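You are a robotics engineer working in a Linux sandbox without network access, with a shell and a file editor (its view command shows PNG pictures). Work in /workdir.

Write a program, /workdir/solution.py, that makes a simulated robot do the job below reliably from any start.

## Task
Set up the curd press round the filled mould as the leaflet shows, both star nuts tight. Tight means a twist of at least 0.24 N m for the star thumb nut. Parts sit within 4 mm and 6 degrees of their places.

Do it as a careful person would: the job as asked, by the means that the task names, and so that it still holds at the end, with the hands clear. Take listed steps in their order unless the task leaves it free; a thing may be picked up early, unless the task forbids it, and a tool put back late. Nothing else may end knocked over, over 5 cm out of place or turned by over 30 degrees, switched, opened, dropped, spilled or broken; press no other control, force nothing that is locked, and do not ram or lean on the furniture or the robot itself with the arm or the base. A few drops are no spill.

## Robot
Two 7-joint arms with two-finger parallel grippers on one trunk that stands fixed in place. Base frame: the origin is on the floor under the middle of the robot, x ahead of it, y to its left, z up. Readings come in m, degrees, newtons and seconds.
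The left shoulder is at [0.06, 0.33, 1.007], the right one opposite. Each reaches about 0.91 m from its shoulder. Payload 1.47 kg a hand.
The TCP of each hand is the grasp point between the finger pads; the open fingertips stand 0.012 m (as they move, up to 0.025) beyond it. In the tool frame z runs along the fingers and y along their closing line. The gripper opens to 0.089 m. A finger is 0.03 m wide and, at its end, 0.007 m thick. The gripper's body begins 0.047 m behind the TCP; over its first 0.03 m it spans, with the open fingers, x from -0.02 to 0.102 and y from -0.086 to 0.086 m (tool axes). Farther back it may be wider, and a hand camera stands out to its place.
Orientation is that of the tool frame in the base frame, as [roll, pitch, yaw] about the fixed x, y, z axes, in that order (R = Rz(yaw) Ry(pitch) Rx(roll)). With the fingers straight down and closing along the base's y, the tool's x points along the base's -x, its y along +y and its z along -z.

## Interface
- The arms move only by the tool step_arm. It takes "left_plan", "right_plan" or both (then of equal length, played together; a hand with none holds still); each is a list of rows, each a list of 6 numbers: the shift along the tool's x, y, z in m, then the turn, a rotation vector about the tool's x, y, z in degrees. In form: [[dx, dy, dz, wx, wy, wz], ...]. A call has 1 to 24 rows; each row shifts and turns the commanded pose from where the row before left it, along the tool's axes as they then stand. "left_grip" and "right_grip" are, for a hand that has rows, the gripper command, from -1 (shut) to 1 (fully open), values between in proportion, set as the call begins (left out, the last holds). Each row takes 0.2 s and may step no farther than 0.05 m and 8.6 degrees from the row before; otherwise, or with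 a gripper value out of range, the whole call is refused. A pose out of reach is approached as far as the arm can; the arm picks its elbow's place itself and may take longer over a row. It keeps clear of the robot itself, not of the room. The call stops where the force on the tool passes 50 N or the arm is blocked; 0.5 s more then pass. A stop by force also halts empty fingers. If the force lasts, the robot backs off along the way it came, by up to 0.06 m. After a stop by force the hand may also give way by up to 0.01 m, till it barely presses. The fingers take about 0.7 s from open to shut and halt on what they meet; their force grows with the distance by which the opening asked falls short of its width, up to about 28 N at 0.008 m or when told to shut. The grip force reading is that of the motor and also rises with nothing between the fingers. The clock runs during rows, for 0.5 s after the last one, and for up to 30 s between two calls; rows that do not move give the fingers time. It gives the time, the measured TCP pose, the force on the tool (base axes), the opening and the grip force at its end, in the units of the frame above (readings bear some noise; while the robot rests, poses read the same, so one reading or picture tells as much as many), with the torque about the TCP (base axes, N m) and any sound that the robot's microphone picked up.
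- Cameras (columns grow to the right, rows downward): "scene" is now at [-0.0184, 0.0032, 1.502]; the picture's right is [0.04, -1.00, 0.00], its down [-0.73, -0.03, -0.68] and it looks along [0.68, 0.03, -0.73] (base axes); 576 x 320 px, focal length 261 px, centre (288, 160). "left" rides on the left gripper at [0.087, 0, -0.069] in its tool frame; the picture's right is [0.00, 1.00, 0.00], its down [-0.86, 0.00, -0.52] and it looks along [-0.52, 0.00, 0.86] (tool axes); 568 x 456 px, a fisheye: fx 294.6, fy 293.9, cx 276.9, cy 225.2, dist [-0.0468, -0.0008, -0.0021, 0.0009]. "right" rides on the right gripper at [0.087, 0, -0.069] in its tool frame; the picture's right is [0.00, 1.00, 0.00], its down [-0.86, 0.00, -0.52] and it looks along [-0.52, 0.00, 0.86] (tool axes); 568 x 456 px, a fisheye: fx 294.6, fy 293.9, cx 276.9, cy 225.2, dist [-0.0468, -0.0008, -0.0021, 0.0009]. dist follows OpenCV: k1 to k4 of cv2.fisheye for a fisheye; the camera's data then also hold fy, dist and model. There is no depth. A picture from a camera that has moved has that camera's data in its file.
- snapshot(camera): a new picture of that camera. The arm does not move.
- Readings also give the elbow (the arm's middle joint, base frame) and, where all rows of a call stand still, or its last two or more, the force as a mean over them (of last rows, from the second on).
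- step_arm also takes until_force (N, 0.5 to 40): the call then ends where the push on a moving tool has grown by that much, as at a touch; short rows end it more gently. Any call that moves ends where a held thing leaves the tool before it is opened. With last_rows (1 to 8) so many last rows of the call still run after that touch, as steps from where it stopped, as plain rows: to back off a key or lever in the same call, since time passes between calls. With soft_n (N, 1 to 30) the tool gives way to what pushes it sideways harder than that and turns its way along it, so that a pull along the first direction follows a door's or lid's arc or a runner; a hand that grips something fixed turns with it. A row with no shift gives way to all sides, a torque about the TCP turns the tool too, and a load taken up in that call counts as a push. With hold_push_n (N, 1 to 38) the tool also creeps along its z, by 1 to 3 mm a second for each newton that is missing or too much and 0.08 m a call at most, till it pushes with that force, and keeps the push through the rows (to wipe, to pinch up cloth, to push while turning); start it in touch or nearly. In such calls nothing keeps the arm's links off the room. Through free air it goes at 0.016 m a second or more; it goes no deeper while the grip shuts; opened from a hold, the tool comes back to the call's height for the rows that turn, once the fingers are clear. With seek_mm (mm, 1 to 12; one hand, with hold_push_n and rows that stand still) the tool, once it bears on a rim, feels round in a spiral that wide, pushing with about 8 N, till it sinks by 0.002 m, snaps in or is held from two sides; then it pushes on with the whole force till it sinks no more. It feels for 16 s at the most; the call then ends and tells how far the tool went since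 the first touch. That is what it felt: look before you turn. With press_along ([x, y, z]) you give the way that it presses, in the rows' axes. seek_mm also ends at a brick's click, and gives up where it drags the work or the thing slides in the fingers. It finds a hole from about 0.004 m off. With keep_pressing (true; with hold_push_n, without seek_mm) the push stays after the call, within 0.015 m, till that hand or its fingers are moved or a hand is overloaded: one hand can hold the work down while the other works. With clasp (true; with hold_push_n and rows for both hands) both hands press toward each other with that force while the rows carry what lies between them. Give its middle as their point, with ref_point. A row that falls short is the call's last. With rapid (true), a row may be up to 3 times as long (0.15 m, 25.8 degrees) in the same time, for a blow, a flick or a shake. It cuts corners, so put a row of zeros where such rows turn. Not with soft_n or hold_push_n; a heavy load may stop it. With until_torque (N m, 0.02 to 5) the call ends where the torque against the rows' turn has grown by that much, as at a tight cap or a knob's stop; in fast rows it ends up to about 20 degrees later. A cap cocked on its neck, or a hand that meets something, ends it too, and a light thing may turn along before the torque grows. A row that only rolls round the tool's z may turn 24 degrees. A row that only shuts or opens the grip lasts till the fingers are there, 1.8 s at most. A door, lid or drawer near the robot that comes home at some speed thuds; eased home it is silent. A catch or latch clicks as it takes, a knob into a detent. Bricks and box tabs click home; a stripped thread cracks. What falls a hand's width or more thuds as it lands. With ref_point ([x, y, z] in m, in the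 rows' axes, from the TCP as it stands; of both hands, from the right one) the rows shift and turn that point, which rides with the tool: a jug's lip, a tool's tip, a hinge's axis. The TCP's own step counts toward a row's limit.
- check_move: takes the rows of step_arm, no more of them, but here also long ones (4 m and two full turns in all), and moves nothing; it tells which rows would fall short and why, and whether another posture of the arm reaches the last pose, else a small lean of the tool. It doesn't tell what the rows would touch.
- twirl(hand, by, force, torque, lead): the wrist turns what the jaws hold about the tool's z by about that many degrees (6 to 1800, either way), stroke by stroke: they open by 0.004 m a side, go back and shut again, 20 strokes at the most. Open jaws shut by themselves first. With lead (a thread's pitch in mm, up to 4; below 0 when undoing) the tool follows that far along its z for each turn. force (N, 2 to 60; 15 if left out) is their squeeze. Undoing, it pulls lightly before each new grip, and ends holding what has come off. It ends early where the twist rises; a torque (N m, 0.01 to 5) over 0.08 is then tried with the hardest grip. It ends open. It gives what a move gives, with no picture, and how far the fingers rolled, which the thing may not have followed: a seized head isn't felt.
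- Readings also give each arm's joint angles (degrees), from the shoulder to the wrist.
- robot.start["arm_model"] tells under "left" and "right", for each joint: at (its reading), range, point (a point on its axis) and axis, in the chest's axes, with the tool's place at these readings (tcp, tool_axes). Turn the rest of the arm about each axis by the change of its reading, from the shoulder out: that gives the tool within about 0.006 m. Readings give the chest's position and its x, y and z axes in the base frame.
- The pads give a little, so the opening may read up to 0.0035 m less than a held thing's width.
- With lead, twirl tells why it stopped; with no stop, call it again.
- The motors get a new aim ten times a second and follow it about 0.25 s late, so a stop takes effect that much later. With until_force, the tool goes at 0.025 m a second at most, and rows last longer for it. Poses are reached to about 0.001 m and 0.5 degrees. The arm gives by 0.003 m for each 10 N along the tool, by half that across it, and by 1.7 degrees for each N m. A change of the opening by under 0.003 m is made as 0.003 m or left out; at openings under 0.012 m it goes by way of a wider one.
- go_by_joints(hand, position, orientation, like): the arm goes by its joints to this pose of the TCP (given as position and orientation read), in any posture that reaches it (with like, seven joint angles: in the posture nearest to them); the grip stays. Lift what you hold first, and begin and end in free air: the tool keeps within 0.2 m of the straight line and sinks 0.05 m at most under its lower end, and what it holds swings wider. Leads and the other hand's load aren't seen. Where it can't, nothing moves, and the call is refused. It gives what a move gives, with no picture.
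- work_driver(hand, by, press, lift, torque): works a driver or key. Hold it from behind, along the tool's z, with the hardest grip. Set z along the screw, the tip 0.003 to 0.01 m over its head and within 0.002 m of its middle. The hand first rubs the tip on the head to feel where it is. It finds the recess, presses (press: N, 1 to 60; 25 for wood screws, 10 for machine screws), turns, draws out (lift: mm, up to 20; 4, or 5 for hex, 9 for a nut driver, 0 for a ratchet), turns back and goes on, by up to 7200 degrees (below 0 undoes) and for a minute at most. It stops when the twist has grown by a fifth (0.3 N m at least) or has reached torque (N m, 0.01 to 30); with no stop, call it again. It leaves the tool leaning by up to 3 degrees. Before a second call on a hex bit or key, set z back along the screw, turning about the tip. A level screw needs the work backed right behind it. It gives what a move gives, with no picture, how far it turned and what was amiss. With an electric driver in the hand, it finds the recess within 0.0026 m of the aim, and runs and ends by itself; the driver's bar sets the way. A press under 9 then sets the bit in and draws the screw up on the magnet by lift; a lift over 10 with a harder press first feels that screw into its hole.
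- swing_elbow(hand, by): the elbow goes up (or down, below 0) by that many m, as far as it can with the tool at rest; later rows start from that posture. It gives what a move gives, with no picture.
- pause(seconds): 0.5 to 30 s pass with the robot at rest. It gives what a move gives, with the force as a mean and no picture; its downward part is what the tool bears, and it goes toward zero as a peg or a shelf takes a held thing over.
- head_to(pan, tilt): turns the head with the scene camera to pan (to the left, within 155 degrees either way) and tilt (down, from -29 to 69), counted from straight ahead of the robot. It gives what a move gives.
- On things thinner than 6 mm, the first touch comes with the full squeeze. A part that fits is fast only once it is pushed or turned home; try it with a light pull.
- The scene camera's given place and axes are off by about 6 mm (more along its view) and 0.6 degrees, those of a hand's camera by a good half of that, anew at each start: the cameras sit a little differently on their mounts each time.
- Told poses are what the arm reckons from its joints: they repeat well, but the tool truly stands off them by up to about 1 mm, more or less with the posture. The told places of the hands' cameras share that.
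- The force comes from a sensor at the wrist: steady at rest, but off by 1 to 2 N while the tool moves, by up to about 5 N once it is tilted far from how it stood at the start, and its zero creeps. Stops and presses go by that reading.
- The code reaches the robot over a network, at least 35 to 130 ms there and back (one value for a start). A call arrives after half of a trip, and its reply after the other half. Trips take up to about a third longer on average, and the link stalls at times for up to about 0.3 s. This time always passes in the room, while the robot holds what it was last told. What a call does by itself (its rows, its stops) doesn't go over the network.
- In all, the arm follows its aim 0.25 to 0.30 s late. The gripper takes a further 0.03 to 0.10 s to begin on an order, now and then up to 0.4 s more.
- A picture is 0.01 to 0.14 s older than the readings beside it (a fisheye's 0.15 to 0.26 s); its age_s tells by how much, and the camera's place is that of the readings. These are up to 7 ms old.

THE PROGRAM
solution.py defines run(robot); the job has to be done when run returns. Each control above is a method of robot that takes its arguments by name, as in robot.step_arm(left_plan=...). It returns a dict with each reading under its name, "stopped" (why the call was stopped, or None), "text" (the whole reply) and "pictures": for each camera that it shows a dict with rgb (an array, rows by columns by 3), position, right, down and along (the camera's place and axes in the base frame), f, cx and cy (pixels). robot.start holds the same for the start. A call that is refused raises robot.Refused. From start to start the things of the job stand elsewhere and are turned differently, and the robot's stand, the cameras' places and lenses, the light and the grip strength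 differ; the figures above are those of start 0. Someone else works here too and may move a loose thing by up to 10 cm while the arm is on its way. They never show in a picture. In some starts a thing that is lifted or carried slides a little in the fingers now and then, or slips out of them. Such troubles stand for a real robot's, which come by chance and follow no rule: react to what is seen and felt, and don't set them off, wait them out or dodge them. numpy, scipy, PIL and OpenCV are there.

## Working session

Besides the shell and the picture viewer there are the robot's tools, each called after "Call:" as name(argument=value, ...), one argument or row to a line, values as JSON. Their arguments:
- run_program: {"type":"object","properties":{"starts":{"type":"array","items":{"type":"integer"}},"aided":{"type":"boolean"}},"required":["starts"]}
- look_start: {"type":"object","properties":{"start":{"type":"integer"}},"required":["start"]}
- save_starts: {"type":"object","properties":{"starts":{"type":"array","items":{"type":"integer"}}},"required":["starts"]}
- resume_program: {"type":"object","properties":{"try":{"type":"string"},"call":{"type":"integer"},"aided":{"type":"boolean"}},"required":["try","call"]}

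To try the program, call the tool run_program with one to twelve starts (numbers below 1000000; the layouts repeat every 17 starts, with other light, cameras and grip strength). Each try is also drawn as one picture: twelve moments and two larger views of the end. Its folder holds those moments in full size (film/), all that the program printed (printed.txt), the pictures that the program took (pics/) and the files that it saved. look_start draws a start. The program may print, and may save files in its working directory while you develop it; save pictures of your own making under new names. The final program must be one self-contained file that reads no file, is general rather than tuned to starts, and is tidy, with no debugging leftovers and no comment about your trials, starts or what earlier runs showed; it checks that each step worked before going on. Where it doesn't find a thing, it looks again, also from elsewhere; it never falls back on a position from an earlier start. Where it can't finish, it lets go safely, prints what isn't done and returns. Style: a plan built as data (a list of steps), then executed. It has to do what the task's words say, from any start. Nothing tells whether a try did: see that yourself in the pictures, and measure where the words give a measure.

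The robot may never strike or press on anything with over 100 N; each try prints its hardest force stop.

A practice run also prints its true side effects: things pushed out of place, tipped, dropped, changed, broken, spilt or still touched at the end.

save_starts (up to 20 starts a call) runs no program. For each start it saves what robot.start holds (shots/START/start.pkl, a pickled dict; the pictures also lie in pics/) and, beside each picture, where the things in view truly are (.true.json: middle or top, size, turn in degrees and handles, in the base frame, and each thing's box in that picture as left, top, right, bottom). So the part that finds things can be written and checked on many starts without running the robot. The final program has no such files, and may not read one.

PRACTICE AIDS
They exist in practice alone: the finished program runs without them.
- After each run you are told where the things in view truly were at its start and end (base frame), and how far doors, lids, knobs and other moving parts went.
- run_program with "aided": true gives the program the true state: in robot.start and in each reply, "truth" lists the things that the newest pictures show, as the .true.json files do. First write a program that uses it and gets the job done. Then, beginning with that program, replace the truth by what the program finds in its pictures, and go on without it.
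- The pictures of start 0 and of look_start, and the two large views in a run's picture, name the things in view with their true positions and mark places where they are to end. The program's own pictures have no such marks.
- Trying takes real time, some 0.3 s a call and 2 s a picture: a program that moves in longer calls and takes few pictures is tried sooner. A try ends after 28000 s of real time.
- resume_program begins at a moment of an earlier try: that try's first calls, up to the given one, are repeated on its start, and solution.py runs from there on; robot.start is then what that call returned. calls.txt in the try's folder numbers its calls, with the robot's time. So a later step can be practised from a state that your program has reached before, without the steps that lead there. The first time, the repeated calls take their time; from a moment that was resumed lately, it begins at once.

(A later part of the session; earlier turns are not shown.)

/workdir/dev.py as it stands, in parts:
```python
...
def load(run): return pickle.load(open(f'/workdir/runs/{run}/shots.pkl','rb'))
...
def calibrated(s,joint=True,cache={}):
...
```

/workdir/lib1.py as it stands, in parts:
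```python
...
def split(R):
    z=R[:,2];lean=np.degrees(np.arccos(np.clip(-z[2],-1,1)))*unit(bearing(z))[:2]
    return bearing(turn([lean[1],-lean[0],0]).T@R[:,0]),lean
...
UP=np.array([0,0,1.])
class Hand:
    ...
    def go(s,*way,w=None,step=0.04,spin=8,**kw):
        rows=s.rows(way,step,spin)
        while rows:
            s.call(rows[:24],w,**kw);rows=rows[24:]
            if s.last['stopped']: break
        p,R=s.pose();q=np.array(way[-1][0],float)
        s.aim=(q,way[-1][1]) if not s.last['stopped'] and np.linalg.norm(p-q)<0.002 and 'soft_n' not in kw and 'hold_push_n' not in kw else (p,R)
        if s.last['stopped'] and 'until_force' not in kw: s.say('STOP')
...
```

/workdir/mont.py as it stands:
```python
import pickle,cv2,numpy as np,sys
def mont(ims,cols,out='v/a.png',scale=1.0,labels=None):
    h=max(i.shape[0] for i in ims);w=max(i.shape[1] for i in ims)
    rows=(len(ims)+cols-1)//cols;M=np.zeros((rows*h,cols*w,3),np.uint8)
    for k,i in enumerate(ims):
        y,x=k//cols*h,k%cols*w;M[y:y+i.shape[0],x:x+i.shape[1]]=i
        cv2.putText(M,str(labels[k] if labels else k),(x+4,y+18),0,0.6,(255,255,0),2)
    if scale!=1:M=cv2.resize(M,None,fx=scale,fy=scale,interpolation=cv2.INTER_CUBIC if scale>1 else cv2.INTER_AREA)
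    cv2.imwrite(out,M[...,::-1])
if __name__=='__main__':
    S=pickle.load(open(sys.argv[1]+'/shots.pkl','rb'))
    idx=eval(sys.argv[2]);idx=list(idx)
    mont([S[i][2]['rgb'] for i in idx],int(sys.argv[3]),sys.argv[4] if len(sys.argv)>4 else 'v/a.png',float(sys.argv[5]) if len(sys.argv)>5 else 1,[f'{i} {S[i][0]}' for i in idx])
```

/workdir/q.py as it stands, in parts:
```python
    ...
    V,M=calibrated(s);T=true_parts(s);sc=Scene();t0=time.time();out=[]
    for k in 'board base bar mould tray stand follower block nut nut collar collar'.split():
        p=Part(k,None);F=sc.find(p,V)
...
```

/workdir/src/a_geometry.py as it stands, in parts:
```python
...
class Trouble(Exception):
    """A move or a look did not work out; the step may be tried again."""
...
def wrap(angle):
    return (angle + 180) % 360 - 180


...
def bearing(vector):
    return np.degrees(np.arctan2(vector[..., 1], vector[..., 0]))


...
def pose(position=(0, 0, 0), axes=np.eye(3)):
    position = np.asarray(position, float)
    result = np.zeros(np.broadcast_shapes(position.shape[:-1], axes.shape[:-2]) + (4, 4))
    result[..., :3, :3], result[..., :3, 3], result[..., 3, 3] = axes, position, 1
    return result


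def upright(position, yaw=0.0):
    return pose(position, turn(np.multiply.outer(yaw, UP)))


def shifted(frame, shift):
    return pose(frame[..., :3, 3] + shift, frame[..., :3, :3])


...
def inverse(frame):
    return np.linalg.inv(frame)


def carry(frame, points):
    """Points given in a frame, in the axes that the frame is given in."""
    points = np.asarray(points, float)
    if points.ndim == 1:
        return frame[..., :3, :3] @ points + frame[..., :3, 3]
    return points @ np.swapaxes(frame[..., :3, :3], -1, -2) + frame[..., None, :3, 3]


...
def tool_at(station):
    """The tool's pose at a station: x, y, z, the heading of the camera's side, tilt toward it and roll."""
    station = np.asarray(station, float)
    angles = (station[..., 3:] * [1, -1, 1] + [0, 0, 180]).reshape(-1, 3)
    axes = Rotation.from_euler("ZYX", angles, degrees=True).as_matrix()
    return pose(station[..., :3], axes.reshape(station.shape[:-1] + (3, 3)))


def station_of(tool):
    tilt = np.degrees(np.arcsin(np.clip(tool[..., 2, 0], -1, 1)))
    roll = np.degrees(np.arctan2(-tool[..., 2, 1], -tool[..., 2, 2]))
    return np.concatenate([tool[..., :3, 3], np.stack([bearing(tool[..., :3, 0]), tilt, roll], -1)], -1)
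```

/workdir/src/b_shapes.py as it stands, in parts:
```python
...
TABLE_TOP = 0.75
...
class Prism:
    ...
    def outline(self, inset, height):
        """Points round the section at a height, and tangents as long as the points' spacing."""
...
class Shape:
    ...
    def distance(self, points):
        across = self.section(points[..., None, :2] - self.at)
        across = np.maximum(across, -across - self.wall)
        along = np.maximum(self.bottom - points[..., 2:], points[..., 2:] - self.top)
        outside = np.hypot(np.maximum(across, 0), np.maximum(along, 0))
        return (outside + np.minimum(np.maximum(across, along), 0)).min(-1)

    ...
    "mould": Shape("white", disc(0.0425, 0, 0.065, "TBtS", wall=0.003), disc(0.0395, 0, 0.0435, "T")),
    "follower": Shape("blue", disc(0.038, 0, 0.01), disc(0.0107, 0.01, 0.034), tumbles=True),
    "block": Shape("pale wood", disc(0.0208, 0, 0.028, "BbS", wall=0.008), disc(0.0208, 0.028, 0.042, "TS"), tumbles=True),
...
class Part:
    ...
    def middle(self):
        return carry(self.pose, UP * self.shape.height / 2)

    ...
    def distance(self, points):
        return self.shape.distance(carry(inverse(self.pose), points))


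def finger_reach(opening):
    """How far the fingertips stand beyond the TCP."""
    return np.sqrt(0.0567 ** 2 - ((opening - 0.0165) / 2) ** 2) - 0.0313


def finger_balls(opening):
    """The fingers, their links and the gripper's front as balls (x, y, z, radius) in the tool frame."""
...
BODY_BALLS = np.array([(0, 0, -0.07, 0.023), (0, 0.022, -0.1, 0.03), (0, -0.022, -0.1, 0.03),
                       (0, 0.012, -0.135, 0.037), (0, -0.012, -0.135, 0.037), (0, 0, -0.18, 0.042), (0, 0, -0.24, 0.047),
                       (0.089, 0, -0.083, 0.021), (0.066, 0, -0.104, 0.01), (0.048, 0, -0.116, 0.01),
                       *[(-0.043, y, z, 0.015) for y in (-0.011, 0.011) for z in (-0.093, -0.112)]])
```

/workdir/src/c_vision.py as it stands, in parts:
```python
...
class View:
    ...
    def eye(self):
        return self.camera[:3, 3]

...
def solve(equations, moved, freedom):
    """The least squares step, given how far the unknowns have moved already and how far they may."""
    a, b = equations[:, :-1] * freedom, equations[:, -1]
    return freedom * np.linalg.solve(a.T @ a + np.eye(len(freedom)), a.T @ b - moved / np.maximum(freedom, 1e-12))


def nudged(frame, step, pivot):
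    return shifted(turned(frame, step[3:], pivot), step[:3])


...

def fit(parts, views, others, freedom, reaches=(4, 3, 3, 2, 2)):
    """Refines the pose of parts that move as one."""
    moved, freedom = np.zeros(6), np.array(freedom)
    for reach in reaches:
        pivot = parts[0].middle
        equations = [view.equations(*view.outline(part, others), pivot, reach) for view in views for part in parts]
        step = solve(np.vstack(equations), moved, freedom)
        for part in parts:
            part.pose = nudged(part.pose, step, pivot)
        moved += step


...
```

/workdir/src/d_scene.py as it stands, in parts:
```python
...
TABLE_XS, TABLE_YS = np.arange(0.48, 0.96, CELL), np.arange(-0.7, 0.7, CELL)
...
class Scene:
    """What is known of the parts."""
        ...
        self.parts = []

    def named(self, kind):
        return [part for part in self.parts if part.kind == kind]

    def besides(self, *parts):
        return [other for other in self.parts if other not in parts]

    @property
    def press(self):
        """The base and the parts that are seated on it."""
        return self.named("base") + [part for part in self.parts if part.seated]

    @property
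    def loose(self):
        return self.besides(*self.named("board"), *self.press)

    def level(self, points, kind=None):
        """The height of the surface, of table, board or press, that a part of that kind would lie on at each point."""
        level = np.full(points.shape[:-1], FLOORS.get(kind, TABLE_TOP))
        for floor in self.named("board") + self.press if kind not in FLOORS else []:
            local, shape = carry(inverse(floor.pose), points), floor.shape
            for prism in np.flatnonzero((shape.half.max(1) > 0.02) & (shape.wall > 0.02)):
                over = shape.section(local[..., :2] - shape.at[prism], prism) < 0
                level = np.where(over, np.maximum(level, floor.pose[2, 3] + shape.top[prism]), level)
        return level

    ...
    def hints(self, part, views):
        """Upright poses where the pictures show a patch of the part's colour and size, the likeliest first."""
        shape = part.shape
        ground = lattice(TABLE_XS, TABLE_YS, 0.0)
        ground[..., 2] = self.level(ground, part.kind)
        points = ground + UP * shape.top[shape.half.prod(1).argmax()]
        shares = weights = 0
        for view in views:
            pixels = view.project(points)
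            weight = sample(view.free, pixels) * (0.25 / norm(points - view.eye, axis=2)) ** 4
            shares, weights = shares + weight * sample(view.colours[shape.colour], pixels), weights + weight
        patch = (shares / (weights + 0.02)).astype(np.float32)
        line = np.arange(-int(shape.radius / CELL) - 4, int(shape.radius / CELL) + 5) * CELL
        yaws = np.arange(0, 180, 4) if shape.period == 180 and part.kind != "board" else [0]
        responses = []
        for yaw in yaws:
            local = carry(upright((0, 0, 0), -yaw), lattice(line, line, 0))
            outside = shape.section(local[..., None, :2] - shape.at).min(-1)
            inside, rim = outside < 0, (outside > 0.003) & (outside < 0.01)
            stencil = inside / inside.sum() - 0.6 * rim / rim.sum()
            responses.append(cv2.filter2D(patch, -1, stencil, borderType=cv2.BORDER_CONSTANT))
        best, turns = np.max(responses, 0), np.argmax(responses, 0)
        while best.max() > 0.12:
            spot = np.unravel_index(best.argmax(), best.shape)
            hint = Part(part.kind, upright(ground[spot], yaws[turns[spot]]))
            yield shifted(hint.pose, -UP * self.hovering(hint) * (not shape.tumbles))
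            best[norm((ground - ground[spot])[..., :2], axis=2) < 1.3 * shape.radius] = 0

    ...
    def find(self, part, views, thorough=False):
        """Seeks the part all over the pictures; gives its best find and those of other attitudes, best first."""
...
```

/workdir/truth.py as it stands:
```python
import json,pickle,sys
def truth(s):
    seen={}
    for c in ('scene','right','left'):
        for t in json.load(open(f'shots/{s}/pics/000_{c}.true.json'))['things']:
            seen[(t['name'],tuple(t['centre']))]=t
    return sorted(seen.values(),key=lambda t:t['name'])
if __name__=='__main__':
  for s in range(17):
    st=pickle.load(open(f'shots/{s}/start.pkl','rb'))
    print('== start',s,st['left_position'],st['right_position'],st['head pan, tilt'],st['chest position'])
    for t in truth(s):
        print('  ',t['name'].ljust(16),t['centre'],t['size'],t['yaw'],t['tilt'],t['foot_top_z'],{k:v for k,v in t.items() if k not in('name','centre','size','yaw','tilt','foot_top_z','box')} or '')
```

View /workdir/v/a.png

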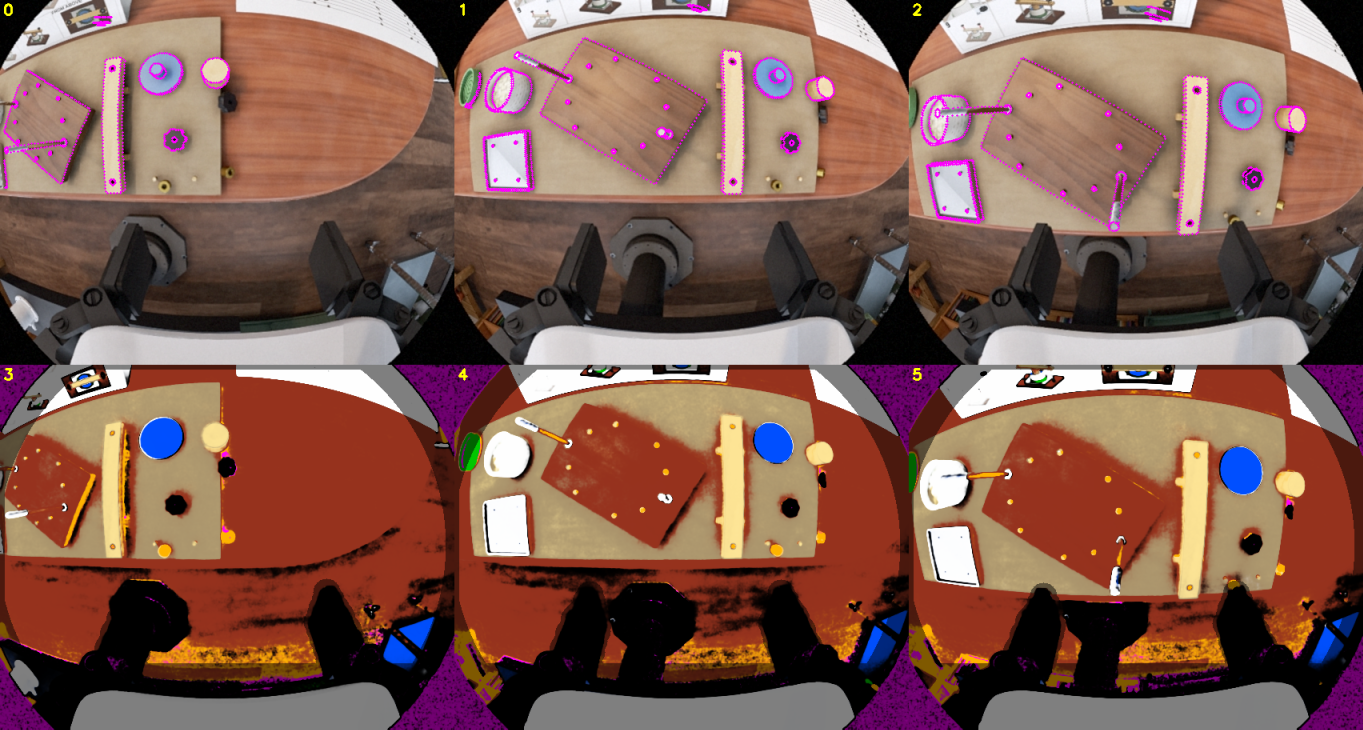

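```bash
cd /workdir && python3 - <<'E'
p='src/d_scene.py';s=open(p).read()
s=s.replace('''    def level(self, points, kind=None):''','''    @property
    def back(self):
        """The x of the board's far edge, behind which stand the leaflet and other people's things."""
        return min((board.pose[0, 3] + board.shape.half[0, 0] for board in self.named("board")), default=TABLE_XS[-1])

    def level(self, points, kind=None):''')
s=s.replace("best, turns = np.max(responses, 0), np.argmax(responses, 0)","best, turns = np.max(responses, 0) * (ground[..., 0] < self.back), np.argmax(responses, 0)")
open(p,'w').write(s)
p='src/c_vision.py';s=open(p).read()
s=s.replace('''def fit(parts, views, others, freedom, reaches=(4, 3, 3, 2, 2)):
    """Refines the pose of parts that move as one."""
    moved, freedom = np.zeros(6), np.array(freedom)
    for reach in reaches:
        pivot = parts[0].middle
        equations = [view.equations(*view.outline(part, others), pivot, reach) for view in views for part in parts]
        step = solve(np.vstack(equations), moved, freedom)
        for part in parts:
            part.pose = nudged(part.pose, step, pivot)
        moved += step
''','''def fit(parts, views, others, freedom, reaches=(4, 3, 3, 2, 2), axes=np.eye(3)):
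    """Refines the pose of parts that move as one, with their freedom given in the axes."""
    moved, freedom, both = np.zeros(6), np.array(freedom), np.kron(np.eye(2), axes)
    for reach in reaches:
        pivot = parts[0].middle
        rows = np.vstack([view.equations(*view.outline(part, others), pivot, reach) for view in views for part in parts])
        step = solve(np.c_[rows[:, :6] @ both, rows[:, 6]], moved, freedom)
        for part in parts:
            part.pose = nudged(part.pose, both @ step, pivot)
        moved += step
''')
open(p,'w').write(s)
E
cat > src/e_planning.py <<'E'
# ---------------------------------------------------------------- reach, clearance, grasps and routes

SHOULDERS = {"left": np.array([0.06, 0.33, 1.007]), "right": np.array([0.06, -0.33, 1.007])}
LONGEST_STRETCH, WIDEST_TWIST = 0.635, 140
LEAST_GAP, EASY_GAP, ROUTE_GAP = 0.0015, 0.009, 0.02
LIFT = 0.045
METRES_PER_UNIT = np.array([1, 1, 1, 0.003, 0.004, 0.004])


@dataclass(frozen=True)
class Hold:
    """A way to hold a part: its width there, the play left on opening and the sites (x, y, heading) on it.

    lows are heights of the fingers' lowest point over the part's underside. Sites and lows are listed
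    best first. A tilted pad touches the part at pad from its middle.
    """
    width: float
    play: float
    lows: tuple
    best_tilt: float
    sites: tuple = ((0, 0, 0),)
    tilts: range = range(-30, 71, 10)
    pad: float = -0.008

    def tool(self, site, low, tilt):
        """The tool's pose in the part's frame."""
        touch = np.array([self.pad * np.clip(tilt / 25, -1, 1), 0, finger_reach(self.width) - 0.0035])
        height = low + 0.0035 + (0.0115 + touch[0] * np.sign(tilt)) * abs(np.sin(np.radians(tilt)))
        return tool_at([*site[:2], height, site[2], tilt, 0]) @ pose(-touch)


HOLDS = {
    "tray": [Hold(0.0028, 0.014, (0.0055,), 0, tuple((x, 0.0583, heading) for x in (0, 0.02, -0.02) for heading in (0, 180)))],
    "stand": [Hold(0.0081, 0.012, (0.0095, 0.013), 0, ((0, 0.0468, 0), (0, 0.0468, 180)))],
    "mould": [Hold(0.085, 0.004, (0.04,), 10)],
    "follower": [Hold(0.022, 0.012, (0.013, 0.018, 0.022), 10)],
    "block": [Hold(0.0415, 0.012, (0.016, 0.022), 10)],
    "bar": [Hold(0.032, 0.012, (0.0025,), 10, tuple((x, 0, 0) for x in (0, 0.025, -0.025)))],
    "collar": [Hold(0.018, 0.012, (0.002, 0.005), 20), Hold(0.018, 0.012, (-0.011,), 0, tilts=range(55, 76, 5), pad=0.006)],
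    "nut": [Hold(0.036, 0.012, (0.004, 0.008), 20)],
}


@dataclass
class Grasp:
    """The tool's pose in a part's frame, the opening that frees the part, and how far it falls when freed."""
    part: Part
    tool: np.ndarray
    width: float
    opening: float
    fall: float
    cost: float

    @property
    def balls(self):
        points = np.vstack([self.part.shape.rims[::2], self.part.shape.core[::3]])
        return np.c_[carry(inverse(self.tool), points), np.zeros(len(points))]


def grasps_on(part):
    return [Grasp(part, hold.tool(site, low, tilt), hold.width, hold.width + hold.play, max(0.002 - low, 0),
                  ((tilt - hold.best_tilt) / 35) ** 2 + 0.6 * rank + 25 * abs(site[0]))
            for hold in HOLDS[part.kind] for site in hold.sites for rank, low in enumerate(hold.lows) for tilt in hold.tilts]


def likenesses(shape, frame):
    """The poses in which a shape fills the same room as in the given one."""
    if shape.period != 180:
        uphill = carry(inverse(frame), frame[:3, 3] + UP)
        frame = frame @ upright((0, 0, 0), bearing(uphill))
    frames = frame @ upright((0, 0, 0), np.arange(0, 360, 180 if shape.period == 180 else 10))
    return np.vstack([frames, frames @ shape.flip]) if shape.reversible and frame[2, 2] < 0.7 else frames


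class Arm:
    """What one arm can reach, and how it gets there without touching anything."""

    def __init__(self, side, scene):
        self.side, self.scene, self.shoulder = side, scene, SHOULDERS[side]
        self.outward = np.sign(self.shoulder[1])

    def wrist(self, tools):
        behind, axis = carry(tools, (0, 0, -0.2466)), tools[..., :3, 2]
        inward = np.cross(axis, np.cross(self.shoulder - behind, axis))
        return behind + 0.076 * inward / norm(inward, axis=-1, keepdims=True)

    def stretch(self, tools):
        return norm(self.wrist(tools) - self.shoulder, axis=-1)

    def twist(self, tools):
        return wrap(bearing(tools[..., :3, 0]) - bearing(tools[..., :3, 3] - self.shoulder))

    def station(self, tool):
        """The tool's station, with the heading counted so that the wrist need not pass its stop."""
        station = station_of(tool)
        station[3] = bearing(tool[:3, 3] - self.shoulder) + self.twist(tool)
        return station

    def reaches(self, tools, allowance=0.0):
        within = (self.stretch(tools) < LONGEST_STRETCH + allowance) & (np.abs(self.twist(tools)) < WIDEST_TWIST + 2000 * allowance)
        return within & (tools[..., 2, 2] < -0.2) & (tools[..., 1, 3] * self.outward > -0.27) & (tools[..., 0, 3] > 0.33)

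    def clearance(self, tools, balls, obstacles):
        """The least gap, at each tool pose, between the balls with the forearm and the obstacles with the room."""
        wrist = self.wrist(tools)
        forearm = wrist[..., None, :] + (self.shoulder + 0.1 * UP - wrist)[..., None, :] * np.array([[0], [0.12], [0.24]])
        centres = np.concatenate([carry(tools, balls[:, :3]), forearm], -2)
        radii = np.r_[balls[:, 3], 0.055, 0.055, 0.055]
        gaps = np.minimum(centres[..., 2] - TABLE_TOP, self.scene.back + 0.02 - centres[..., 0])
        for part in obstacles:
            local, shape = carry(inverse(part.pose), centres), part.shape
            near = (np.hypot(local[..., 0], local[..., 1]) < shape.radius + radii + 0.04) & (local[..., 2] < shape.height + radii + 0.04)
            gaps[near] = np.minimum(gaps[near], shape.distance(local[near]))
        return np.minimum((gaps - radii).min(-1), 0.04)

    def descent_costs(self, tools, height, grasp, obstacles):
        """The cost of going straight down from a height to each tool pose and working the fingers there."""
        rises = np.r_[0, 0.008, np.linspace(0.018, height, 2 + int(height / 0.03))]
        paths = shifted(tools[:, None], np.outer(rises, UP))
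        costs, able = np.full(len(tools), np.inf), self.reaches(paths, -0.003).all(1)
        gaps = self.clearance(paths[able], hand_balls(grasp.opening), obstacles)
        shut = self.clearance(tools[able], finger_balls(grasp.width), obstacles)
        tightness = np.maximum(EASY_GAP - gaps[:, 1:].min(1), 0) / 0.004
        strain = np.maximum(self.stretch(paths[able, -1]) - 0.61, 0) / 0.03 + (self.twist(tools[able]) / 130) ** 2
        costs[able] = np.where(np.minimum(gaps.min(1), shut) > LEAST_GAP, tightness ** 2 + strain, np.inf)
        return costs

    def route(self, start, goal, balls, obstacles):
        """Legs from one tool pose to another, each as the station where it ends and the least gap on its way."""
        ends = np.array([self.station(start), self.station(goal)])
        end_gaps = self.clearance(tool_at(ends), balls, obstacles)
        allowance = max(0.003, self.stretch(tool_at(ends)).max() - LONGEST_STRETCH + 0.001)

        def gaps(stations):
            tools, away = tool_at(stations), norm((stations[:, None] - ends) * METRES_PER_UNIT, axis=2)
            needed = np.minimum((0.8 * end_gaps - 0.0005 + 0.2 * np.maximum(away - 0.03, 0)).min(1), ROUTE_GAP)
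            gap = self.clearance(tools, balls, obstacles)
            return np.where((gap >= needed) & self.reaches(tools, allowance), gap, -np.inf)

        chance = np.random.default_rng(0)
        above = (ends[:, None] + np.outer([0.025, 0.05, 0.08, 0.12, 0.16, 0.2], np.eye(6)[2])).reshape(-1, 6)
        shares = chance.uniform(-0.2, 1.2, (260, 2)).clip(0, 1)[:, [0, 0, 0, 1, 1, 1]]
        strays = chance.normal((-0.03, 0, 0.05, 0, 0, 0), (0.06, 0.06, 0.07, 20, 0, 0), (260, 6)) * chance.uniform(0.2, 1.5, (260, 1))
        nodes = np.vstack([above, ends[0] + shares * (ends[1] - ends[0]) + strays])
        nodes = np.vstack([ends, nodes[np.isfinite(gaps(nodes)) & (nodes[:, 2] < 1.12)][:110]])
        steps = (nodes[:, None] - nodes) * METRES_PER_UNIT
        lowness = np.clip((0.89 - nodes[:, 2]) / 0.08, 0, 1)
        costs = 0.04 + norm(steps, axis=2) + 2 * (lowness[:, None] + lowness) * norm(steps[..., :2], axis=2)
        checked = {}
        for _ in range(500):
            before = dijkstra(costs, indices=1, return_predecessors=True)[1]
            if before[0] < 0:
                break
            legs = [(0, before[0])]
            while legs[-1][1] != 1:
                legs.append((legs[-1][1], before[legs[-1][1]]))
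            for a, b in set(legs) - set(checked):
                checked[a, b] = gaps(np.linspace(nodes[a], nodes[b], 3 + int(norm(steps[a, b]) / 0.01))).min()
                if np.isinf(checked[a, b]):
                    costs[a, b] = costs[b, a] = np.inf
            if all(np.isfinite(checked[leg]) for leg in legs):
                return [(nodes[b], checked[a, b]) for a, b in legs]
        raise Trouble("no clear way was found for the hand")


@dataclass
class Transfer:
    """An arm, its grasp, and the tool's poses where it takes the part and where it lets go."""
    arm: Arm
    grasp: Grasp
    take: np.ndarray
    leave: np.ndarray


def plan_transfer(arms, part, goals, hover, obstacles):
    """The easiest way to bring a part to one of the goal poses, coming down on it from a height; None if there is none."""
    options, starts = [], likenesses(part.shape, part.pose)
    for arm, grasp in itertools.product(arms, grasps_on(part)):
        if arm.clearance(shifted(grasp.tool, UP)[None] @ pose(), finger_balls(grasp.opening)[:0], [])[0] is None:
            continue
        takes, leaves = starts @ grasp.tool, shifted(goals @ grasp.tool, UP * grasp.fall)
        taking = arm.descent_costs(takes, LIFT, grasp, obstacles)
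        inside = carry(inverse(part.pose) @ shifted(takes[:, None], np.outer([0, 0.01, 0.025], UP)), hand_balls(grasp.opening)[:, :3])
        able = np.isfinite(taking)
        taking[able] += np.where((part.shape.distance(inside[able]) - hand_balls(grasp.opening)[:, 3]).min((1, 2)) > 0.001, 0, np.inf)
        if np.isfinite(taking).any():
            leaving = arm.descent_costs(leaves, hover - grasp.fall, grasp, obstacles)
            rolling = (station_of(takes)[:, 5] / 25) ** 2
            costs = grasp.cost + (taking + rolling)[:, None] + leaving + np.abs(arm.twist(takes)[:, None] - arm.twist(leaves)) / 400
            i, j = np.unravel_index(costs.argmin(), costs.shape)
            if np.isfinite(costs[i, j]):
                options.append((costs[i, j], starts[i], Transfer(arm, grasp, takes[i], leaves[j])))
    for cost, start, transfer in sorted(options, key=lambda option: option[0])[:4]:
        try:
            transfer.arm.route(shifted(transfer.take, UP * LIFT), shifted(transfer.leave, UP * (hover - transfer.grasp.fall)),
                               np.vstack([hand_balls(transfer.grasp.width), transfer.grasp.balls]), obstacles)
        except Trouble:
            continue
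        part.pose, transfer.cost = start, cost
        return transfer
    return None


E
python3 - <<'E'
p='/workdir/src/e_planning.py';s=open(p).read()
s=s.replace('''        if arm.clearance(shifted(grasp.tool, UP)[None] @ pose(), finger_balls(grasp.opening)[:0], [])[0] is None:
            continue
''','')
open(p,'w').write(s)
p='/workdir/src/b_shapes.py';s=open(p).read()
s=s.rstrip('\n')+'''


def hand_balls(opening):
    return np.vstack([finger_balls(opening), BODY_BALLS])


'''
open(p,'w').write(s)
E
cat > q2.py <<'E'
from dev import *
import os
def scene_of(s):
    f=f'/workdir/cal/scene{s}.pkl'
    sc=Scene()
    if os.path.exists(f): sc.parts=[Part(k,p) for k,p in pickle.load(open(f,'rb'))];return sc
    V,M=calibrated(s)
    for k in 'board base bar mould tray stand follower block nut nut collar collar'.split():
        p=Part(k,None);F=sc.find(p,V);p.pose=F[0].pose;sc.parts.append(p)
    pickle.dump([(p.kind,p.pose) for p in sc.parts],open(f,'wb'));return sc
SE=[('tray',0,.028,.008),('stand',0,.032,.012),('mould',0,.0395,.0145),('follower',0,.083,.0215),('block',0,.093,.024),('bar',0,.135,.051),('collar',.1,.153,.033),('collar',-.1,.153,.033),('nut',.1,.174,.0114),('nut',-.1,.174,.0114)]
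if __name__=='__main__':
  for s in map(int,sys.argv[1:]):
    sc=scene_of(s);arms=[Arm(h,sc) for h in SHOULDERS];base=sc.named('base')[0];out=[];t0=time.time()
    for k,x,z,e in SE:
        goal=base.pose@pose((x,0,z));best=None
        for p in [p for p in sc.loose if p.kind==k]:
            tr=plan_transfer(arms,p,likenesses(p.shape,goal),max(e+0.012,0.03),sc.besides(p))
            if tr and (best is None or tr.cost<best.cost): best=tr
        if best:
            p=best.grasp.part;a=best.arm
            out.append(f'{k[:3]} {a.side[0]}{best.cost:.1f} t{station_of(best.take)[4]:.0f}/{station_of(best.leave)[4]:.0f} h{a.twist(best.take):.0f}/{a.twist(best.leave):.0f}')
        else: out.append(k.upper()+' NONE')
        p.pose=goal;p.seated=True
    print(s,'|'.join(out),round(time.time()-t0),flush=True)
E
export OMP_NUM_THREADS=1; (python3 q2.py 0 1 2 3 4 5 6 7 8 > o1.txt 2>&1 & python3 q2.py 9 10 11 12 13 14 15 16 > o2.txt 2>&1; wait); cat o1.txt o2.txt
```

```text
0 tra r0.7 t20/20 h41/62|sta l0.3 t20/20 h4/-0|mou l0.8 t40/40 h11/16|fol r0.1 t20/20 h-2/-6|blo r0.1 t20/20 h-3/-6|bar r2.5 t40/40 h-10/66|col l0.0 t20/20 h3/6|col r0.2 t20/20 h-45/-19|nut r0.3 t40/40 h-3/-5|nut r0.0 t20/20 h-1/1 16
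1 tra r0.8 t20/20 h50/-41|sta l1.4 t40/40 h-18/-28|mou l0.4 t30/30 h-12/-15|fol r0.0 t10/10 h6/3|blo r0.1 t20/20 h3/3|bar r0.3 t20/20 h-0/-37|col r0.0 t20/20 h-3/-5|col r0.1 t30/30 h-1/-2|nut r0.0 t20/20 h3/5|nut r0.1 t30/30 h-0/-2 6
2 tra r0.7 t20/20 h42/-29|sta l0.5 t23/20 h-16/-36|mou l0.0 t10/10 h1/-3|fol r0.0 t10/10 h-2/1|blo r0.0 t10/10 h5/1|bar r0.2 t20/20 h-10/-25|col r0.3 t30/30 h-0/-2|col r3.5 t70/70 h-31/-23|nut r0.3 t40/40 h-2/-2|nut r1.6 t35/40 h90/18 6
3 tra l1.3 t10/10 h7/-83|sta l0.3 t20/20 h-0/-0|mou l0.1 t20/20 h5/6|fol r0.1 t20/20 h-2/3|blo r0.1 t20/20 h-3/-7|bar r0.6 t20/20 h-10/43|col l0.1 t30/30 h5/4|col r0.0 t20/20 h18/16|nut r0.3 t40/40 h7/3|nut r0.0 t20/20 h-3/-4 8
4 tra l0.7 t0/0 h93/18|sta l0.3 t0/0 h-26/-42|mou l0.0 t10/10 h-3/-5|fol r0.1 t20/20 h-2/-0|blo r0.1 t20/20 h-2/-0|bar r0.5 t30/30 h-10/-33|col l0.1 t30/30 h-4/-1|col r0.0 t20/20 h3/5|nut r0.4 t40/40 h3/1|nut r0.0 t20/20 h-3/-5 5
5 tra r0.7 t20/20 h44/-29|sta l0.8 t31/30 h-8/-15|mou l0.1 t20/20 h3/-2|fol r0.1 t20/20 h2/5|blo r0.1 t20/20 h1/5|bar r0.2 t20/20 h-5/-25|col r0.3 t40/40 h1/-2|col l0.0 t20/20 h4/3|nut r0.3 t40/40 h-4/-2|nut r0.0 t20/20 h2/1 5
6 tra l0.8 t0/0 h97/38|sta l0.1 t10/10 h-17/-21|mou l0.0 t10/10 h-1/2|fol r0.1 t10/10 h-7/-4|blo r0.1 t20/20 h1/6|bar r0.1 t20/20 h-14/-14|col r0.3 t40/40 h-6/-3|col r0.1 t20/20 h19/13|nut r0.3 t40/40 h0/-3|nut r0.9 t6/10 h-21/-17 4
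7 tra r0.5 t20/20 h42/29|sta l0.3 t10/10 h35/25|mou l0.1 t20/20 h1/-2|fol r0.0 t10/10 h2/4|blo r0.0 t10/10 h6/4|bar r0.3 t20/20 h-10/34|col r0.3 t30/30 h28/-0|col r2.0 t-0/50 h-48/-22|nut r0.2 t30/30 h-4/-0|nut r0.5 t-27/20 h-70/-21 4
8 tra r0.7 t20/20 h42/-28|sta r0.3 t0/0 h16/43|mou l0.1 t20/20 h1/0|fol r0.0 t10/10 h-2/-4|blo r0.0 t10/10 h-6/-4|bar r0.2 t20/20 h-10/-24|col r0.0 t20/20 h4/2|col r0.2 t30/30 h0/-1|nut r0.0 t20/20 h-2/2|nut r0.2 t30/30 h4/-1 5
9 tra l0.1 t10/10 h9/16|sta l0.8 t30/30 h-23/-23|mou l0.1 t20/20 h-1/0|fol r0.0 t10/10 h-4/-6|blo r0.0 t10/10 h0/4|bar r0.2 t10/10 h-0/-36|col r0.0 t20/20 h-3/-2|col r0.1 t30/30 h1/-2|nut r0.0 t20/20 h-0/-2|nut r0.1 t30/30 h-6/-2 6
10 tra l0.7 t10/10 h-79/-62|sta l0.3 t20/20 h-1/-0|mou l0.1 t20/20 h-8/-4|fol r0.1 t20/20 h-2/-6|blo r0.1 t20/20 h3/4|BAR NONE|col l0.0 t20/20 h2/-1|col r0.0 t20/20 h3/1|nut r0.3 t40/40 h1/-3|nut r0.0 t20/20 h3/1 11
11 tra r0.4 t10/10 h45/57|sta l0.1 t10/10 h-2/2|mou l0.0 t10/10 h-5/-2|fol r0.0 t10/10 h2/-1|blo r0.0 t18/10 h-7/-11|bar r0.4 t10/10 h-5/59|col r0.0 t20/20 h5/2|col r0.1 t20/20 h30/18|nut r0.0 t20/20 h-1/2|nut r2.1 t44/50 h97/18 11
12 tra l0.6 t0/0 h-78/-59|sta l0.1 t8/10 h5/2|mou l0.0 t10/10 h-4/-2|fol r0.0 t10/10 h-3/-2|blo r0.0 t10/10 h-5/-2|bar r0.7 t20/20 h-10/58|col r0.8 t50/50 h25/21|col r1.2 t-5/50 h-75/-24|nut r0.0 t20/20 h-3/0|nut r0.0 t20/20 h-3/-4 11
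13 tra l0.7 t10/10 h86/-4|sta l0.5 t0/0 h25/59|mou l0.0 t10/10 h5/11|fol r0.0 t10/10 h-2/-6|blo r0.0 t10/10 h4/4|bar r0.6 t20/20 h-10/-66|col r0.0 t20/20 h1/-4|col r0.1 t30/30 h-17/-9|nut r0.0 t20/20 h3/6|nut r0.0 t20/20 h2/1 7
14 tra l0.8 t0/0 h98/27|sta l0.2 t10/10 h-21/-32|mou l0.0 t10/10 h4/2|fol r0.0 t10/10 h3/2|blo r0.0 t10/10 h3/2|bar r0.1 t10/10 h-14/-28|col l0.0 t20/20 h0/-2|col r0.2 t20/20 h40/18|nut r0.1 t30/30 h-2/-4|nut r0.0 t20/20 h2/-2 6
15 tra l0.6 t0/0 h-78/-55|sta l0.3 t10/10 h19/50|mou l0.0 t10/10 h0/2|fol r0.0 t10/10 h-2/-4|blo r0.0 t10/10 h-5/-4|bar r1.0 t30/30 h-10/67|col r0.1 t30/30 h-1/-1|col r0.1 t20/20 h25/24|nut r0.1 t30/30 h2/-1|nut r0.0 t20/20 h4/4 9
16 tra r0.5 t0/0 h47/69|sta l0.7 t30/30 h3/6|mou r0.3 t30/30 h-12/-9|fol r0.0 t10/10 h-4/1|blo r0.1 t20/20 h4/1|bar r1.6 t40/40 h-0/72|col r0.1 t30/30 h3/4|col r0.1 t30/30 h19/13|nut r0.1 t30/30 h-3/-6|nut r0.0 t20/20 h-20/-17 7
```

```bash
cd /workdir && export OMP_NUM_THREADS=1; python3 - <<'E'
from q2 import *
for s in (10,0,16):
  sc=scene_of(s);arms=[Arm(h,sc) for h in SHOULDERS];base=sc.named('base')[0];bar=sc.named('bar')[0]
  print(s,base.pose[:3,3],bearing(base.pose[:3,0]),bar.pose[:3,3],sc.back)
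  goal=base.pose@pose((0,0,.135))
  for a in arms:
    for x in (0,0.025,-0.025,0.05,-0.05):
      o=[]
      for t in (0,20,40,50,60,70):
        T=HOLDS['bar'][0].tool((x,0,0),0.0025,t);G=shifted(likenesses(bar.shape,goal)@T,UP*0.063);P=shifted(likenesses(bar.shape,bar.pose)@T,UP*0.045)
        o.append(f'{a.stretch(P).min():.3f}/{a.stretch(G).min():.3f}')
      print(a.side,x,*o)
E
```

```text
10 [0.7337 0.0003 0.761 ] 89.96799037571952 [ 0.6656 -0.2269  0.773 ] 0.866104731828548
left 0 0.752/0.711 0.690/0.673 0.640/0.638 0.622/0.624 0.610/0.613 0.604/0.606
left 0.025 0.733/0.701 0.708/0.681 0.656/0.644 0.638/0.629 0.625/0.617 0.619/0.609
left -0.025 0.733/0.701 0.673/0.665 0.624/0.633 0.607/0.620 0.595/0.610 0.589/0.603
left 0.05 0.716/0.691 0.725/0.690 0.673/0.651 0.654/0.635 0.641/0.623 0.634/0.614
left -0.05 0.716/0.691 0.657/0.658 0.609/0.629 0.592/0.617 0.581/0.608 0.576/0.601
right 0 0.545/0.711 0.461/0.673 0.393/0.638 0.372/0.624 0.364/0.613 0.364/0.605
right 0.025 0.521/0.701 0.485/0.681 0.417/0.644 0.396/0.629 0.387/0.617 0.388/0.609
right -0.025 0.521/0.701 0.437/0.665 0.368/0.633 0.348/0.620 0.340/0.610 0.341/0.603
right 0.05 0.496/0.692 0.510/0.690 0.442/0.651 0.421/0.635 0.411/0.623 0.412/0.614
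right -0.05 0.496/0.692 0.412/0.658 0.344/0.628 0.324/0.617 0.316/0.607 0.317/0.601
0 [ 0.733 -0.002  0.761] 89.8903038149046 [ 0.6645 -0.2285  0.773 ] 0.8655978959252245
left 0 0.752/0.711 0.690/0.673 0.640/0.638 0.622/0.624 0.610/0.613 0.604/0.606
left 0.025 0.734/0.701 0.708/0.681 0.656/0.644 0.638/0.629 0.626/0.617 0.619/0.609
left -0.025 0.734/0.701 0.674/0.665 0.624/0.633 0.607/0.620 0.595/0.610 0.590/0.603
left 0.05 0.716/0.692 0.725/0.691 0.673/0.651 0.654/0.635 0.641/0.623 0.635/0.614
left -0.05 0.716/0.692 0.657/0.659 0.609/0.629 0.592/0.617 0.581/0.607 0.576/0.601
right 0 0.544/0.710 0.460/0.671 0.391/0.637 0.371/0.623 0.362/0.612 0.363/0.604
right 0.025 0.519/0.699 0.484/0.680 0.416/0.643 0.395/0.628 0.386/0.616 0.387/0.608
right -0.025 0.519/0.699 0.435/0.664 0.367/0.631 0.347/0.618 0.339/0.608 0.339/0.601
right 0.05 0.495/0.690 0.509/0.689 0.440/0.650 0.419/0.634 0.410/0.621 0.411/0.612
right -0.05 0.495/0.690 0.411/0.657 0.343/0.627 0.323/0.615 0.315/0.606 0.316/0.600
16 [ 0.7327 -0.0992  0.761 ] 90.01414048698722 [ 0.665  -0.3268  0.773 ] 0.8651810367822044
left 0 0.821/0.757 0.765/0.709 0.719/0.666 0.703/0.649 0.692/0.635 0.686/0.625
left 0.025 0.805/0.744 0.781/0.721 0.734/0.676 0.717/0.657 0.705/0.643 0.699/0.632
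left -0.025 0.805/0.744 0.750/0.699 0.705/0.658 0.689/0.641 0.679/0.628 0.673/0.618
left 0.05 0.789/0.732 0.797/0.732 0.749/0.686 0.731/0.667 0.719/0.652 0.713/0.641
left -0.05 0.789/0.732 0.735/0.689 0.692/0.650 0.676/0.634 0.666/0.621 0.661/0.613
right 0 0.536/0.674 0.450/0.647 0.381/0.622 0.361/0.612 0.355/0.605 0.363/0.600
right 0.025 0.511/0.667 0.475/0.652 0.406/0.624 0.386/0.613 0.379/0.605 0.386/0.600
right -0.025 0.511/0.667 0.425/0.642 0.356/0.620 0.336/0.612 0.331/0.605 0.341/0.601
right 0.05 0.486/0.660 0.500/0.658 0.431/0.628 0.410/0.616 0.403/0.607 0.409/0.600
right -0.05 0.486/0.660 0.401/0.639 0.331/0.620 0.312/0.612 0.307/0.607 0.318/0.604
```

```bash
cd /workdir && export OMP_NUM_THREADS=1; python3 - <<'E'
from q2 import *
for s in (10,):
  sc=scene_of(s);arms=[Arm(h,sc) for h in SHOULDERS];base=sc.named('base')[0];bar=sc.named('bar')[0]
  for k,x,z,e in SE[:5]: p=sc.named(k)[0];p.pose=base.pose@pose((x,0,z))
  goal=base.pose@pose((0,0,.135))
  for a in arms[1:]:
    for x in (0,0.025,-0.025,0.05,-0.05):
      o=[]
      for t in (35,40,45,50,55,60):
        T=HOLDS['bar'][0].tool((x,0,0),0.0025,t);G=likenesses(bar.shape,goal)@T;P=likenesses(bar.shape,bar.pose)@T
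        i=a.stretch(G).argmin();j=np.abs(a.twist(P)).argmin()
        o.append(f'{t}: {a.stretch(shifted(G[i],UP*0.063)):.3f} {a.clearance(P[j:j+1],hand_balls(.044),sc.besides(bar))[0]*1e3:.1f}/{a.clearance(G[i:i+1],hand_balls(.044),sc.besides(bar))[0]*1e3:.1f} |')
      print(a.side,x,*o)
E
```

```text
right 0 35: 0.646 15.5/5.0 | 40: 0.638 15.4/5.0 | 45: 0.631 15.3/1.0 | 50: 0.624 15.2/-3.2 | 55: 0.618 15.2/-1.4 | 60: 0.613 15.1/0.4 |
right 0.025 35: 0.653 15.5/10.8 | 40: 0.644 15.4/10.9 | 45: 0.636 15.3/7.8 | 50: 0.629 15.2/0.2 | 55: 0.623 15.2/-5.3 | 60: 0.617 15.1/-5.4 |
right -0.025 35: 0.640 15.5/13.9 | 40: 0.633 15.4/13.1 | 45: 0.626 15.3/6.8 | 50: 0.620 15.2/0.4 | 55: 0.614 15.2/-6.2 | 60: 0.610 15.1/-12.4 |
right 0.05 35: 0.660 7.8/27.7 | 40: 0.651 8.2/26.8 | 45: 0.643 8.0/24.5 | 50: 0.635 7.8/13.9 | 55: 0.629 7.6/5.2 | 60: 0.623 7.4/1.2 |
right -0.05 35: 0.635 3.5/8.8 | 40: 0.628 3.4/4.9 | 45: 0.622 3.4/2.3 | 50: 0.617 3.3/2.0 | 55: 0.612 3.3/0.4 | 60: 0.607 3.2/0.7 |
```

```bash
cd /workdir && df -h . | tail -1 && du -sh runs && ls runs/014_start12 runs/014_start12/pics && head -12 runs/014_start12/calls.txt | cut -c1-220 && cat runs/014_start12/pics/*right.json | head -c 900; python3 - <<'E'
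import pickle
S=pickle.load(open('/workdir/runs/014_start12/shots.pkl','rb'));print(S[0][3].keys());print(S[0][3]['text'][:600])
E
```

```text
/dev/vda        252G  2.0G   80G   3% /
546M	runs
runs/014_start12:
calls.txt
film
film.png
pics
printed.txt
shots.pkl
solution.py

runs/014_start12/pics:
251_right.json
251_right.png
257_right.json
257_right.png
262_right.json
262_right.png
271_right.json
271_right.png
272_right.json
272_right.png
274_right.json
274_right.png
276_right.json
276_right.png
278_right.json
278_right.png
283_right.json
283_right.png
284_right.json
284_right.png
287_right.json
287_right.png
292_right.json
292_right.png
298_right.json
298_right.png
299_right.json
299_right.png
301_right.json
301_right.png
303_right.json
303_right.png
305_right.json
305_right.png
1 0.8 s step_arm
2 4.0 s go_by_joints
3 5.1 s step_arm
4 9.2 s go_by_joints
5 12.3 s step_arm
6 16.1 s step_arm
7 17.4 s step_arm
8 19.2 s step_arm
9 20.3 s pause
10 20.4 s snapshot
11 22.0 s step_arm
12 24.0 s step_arm
{"position": [0.532, -0.2057, 1.0272], "right": [-0.5378, 0.843, -0.0148], "down": [0.7129, 0.464, 0.5258], "along": [0.45, 0.2722, -0.8504], "f": 294.6, "cx": 276.9, "cy": 225.2, "fy": 293.9, "dist": [-0.0468, -0.0008, -0.0021, 0.0009], "model": "fisheye", "age_s": 0.209}{"position": [0.5657, -0.5472, 0.8295], "right": [-1.0, 0.0001, -0.0027], "down": [-0.0024, 0.4092, 0.9124], "along": [0.0013, 0.9124, -0.4092], "f": 294.6, "cx": 276.9, "cy": 225.2, "fy": 293.9, "dist": [-0.0468, -0.0008, -0.0021, 0.0009], "model": "fisheye", "age_s": 0.22}{"position": [0.5652, -0.5459, 0.8385], "right": [-1.0, 0.0005, -0.0025], "down": [-0.0021, 0.4086, 0.9128], "along": [0.0015, 0.9128, -0.4086], "f": 294.6, "cx": 276.9, "cy": 225.2, "fy": 293.9, "dist": [-0.0468, -0.0008, -0.0021, 0.0009],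 "model": "fisheye", "age_s": 0.224}{"position": [0.6064, 0.0242, 1.077], "right": [0.4939, -0.8695, -0.0034], "dict_keys(['stopped', 'text', 'time', 'left_position', 'left_orientation', 'left_force', 'left_mean force', 'left_wrist_torque', 'left_opening', 'left_grasp_force', 'left_joint angles', 'left_elbow', 'right_position', 'right_orientation', 'right_force', 'right_mean force', 'right_wrist_torque', 'right_opening', 'right_grasp_force', 'right_joint angles', 'right_elbow', 'chest position', 'chest axes', 'head pan, tilt', 'truth'])
time: 374.7
left_position: [0.42, 0.4503, 1.0789]
left_orientation: [-180.0, 0.1, -0.1]
left_force: [-0.4, 0.0, -0.2]
left_mean force: [-0.3, -0.03, -0.25]
left_wrist_torque: [-0.01, -0.05, 0.0]
left_opening: 0.0887
left_grasp_force: 0.2
left_joint angles: [1.0, -20.0, -16.0, 117.8, -5.5, 81.7, -13.4]
left_elbow: [0.007, 0.345, 1.3]
right_position: [0.5642, -0.4364, 0.8219]
right_orientation: [-179.7, 34.7, -89.9]
right_force: [0.0, 0.4, 0.3]
right_mean force: [0.12, 0.31, 0.22]
right_wrist_torque: [-0.08, -0.02, 0.0]
right_opening: 0.0295
right_grasp_force: 0.1
right_joint angles: [-12.0, 30.
```

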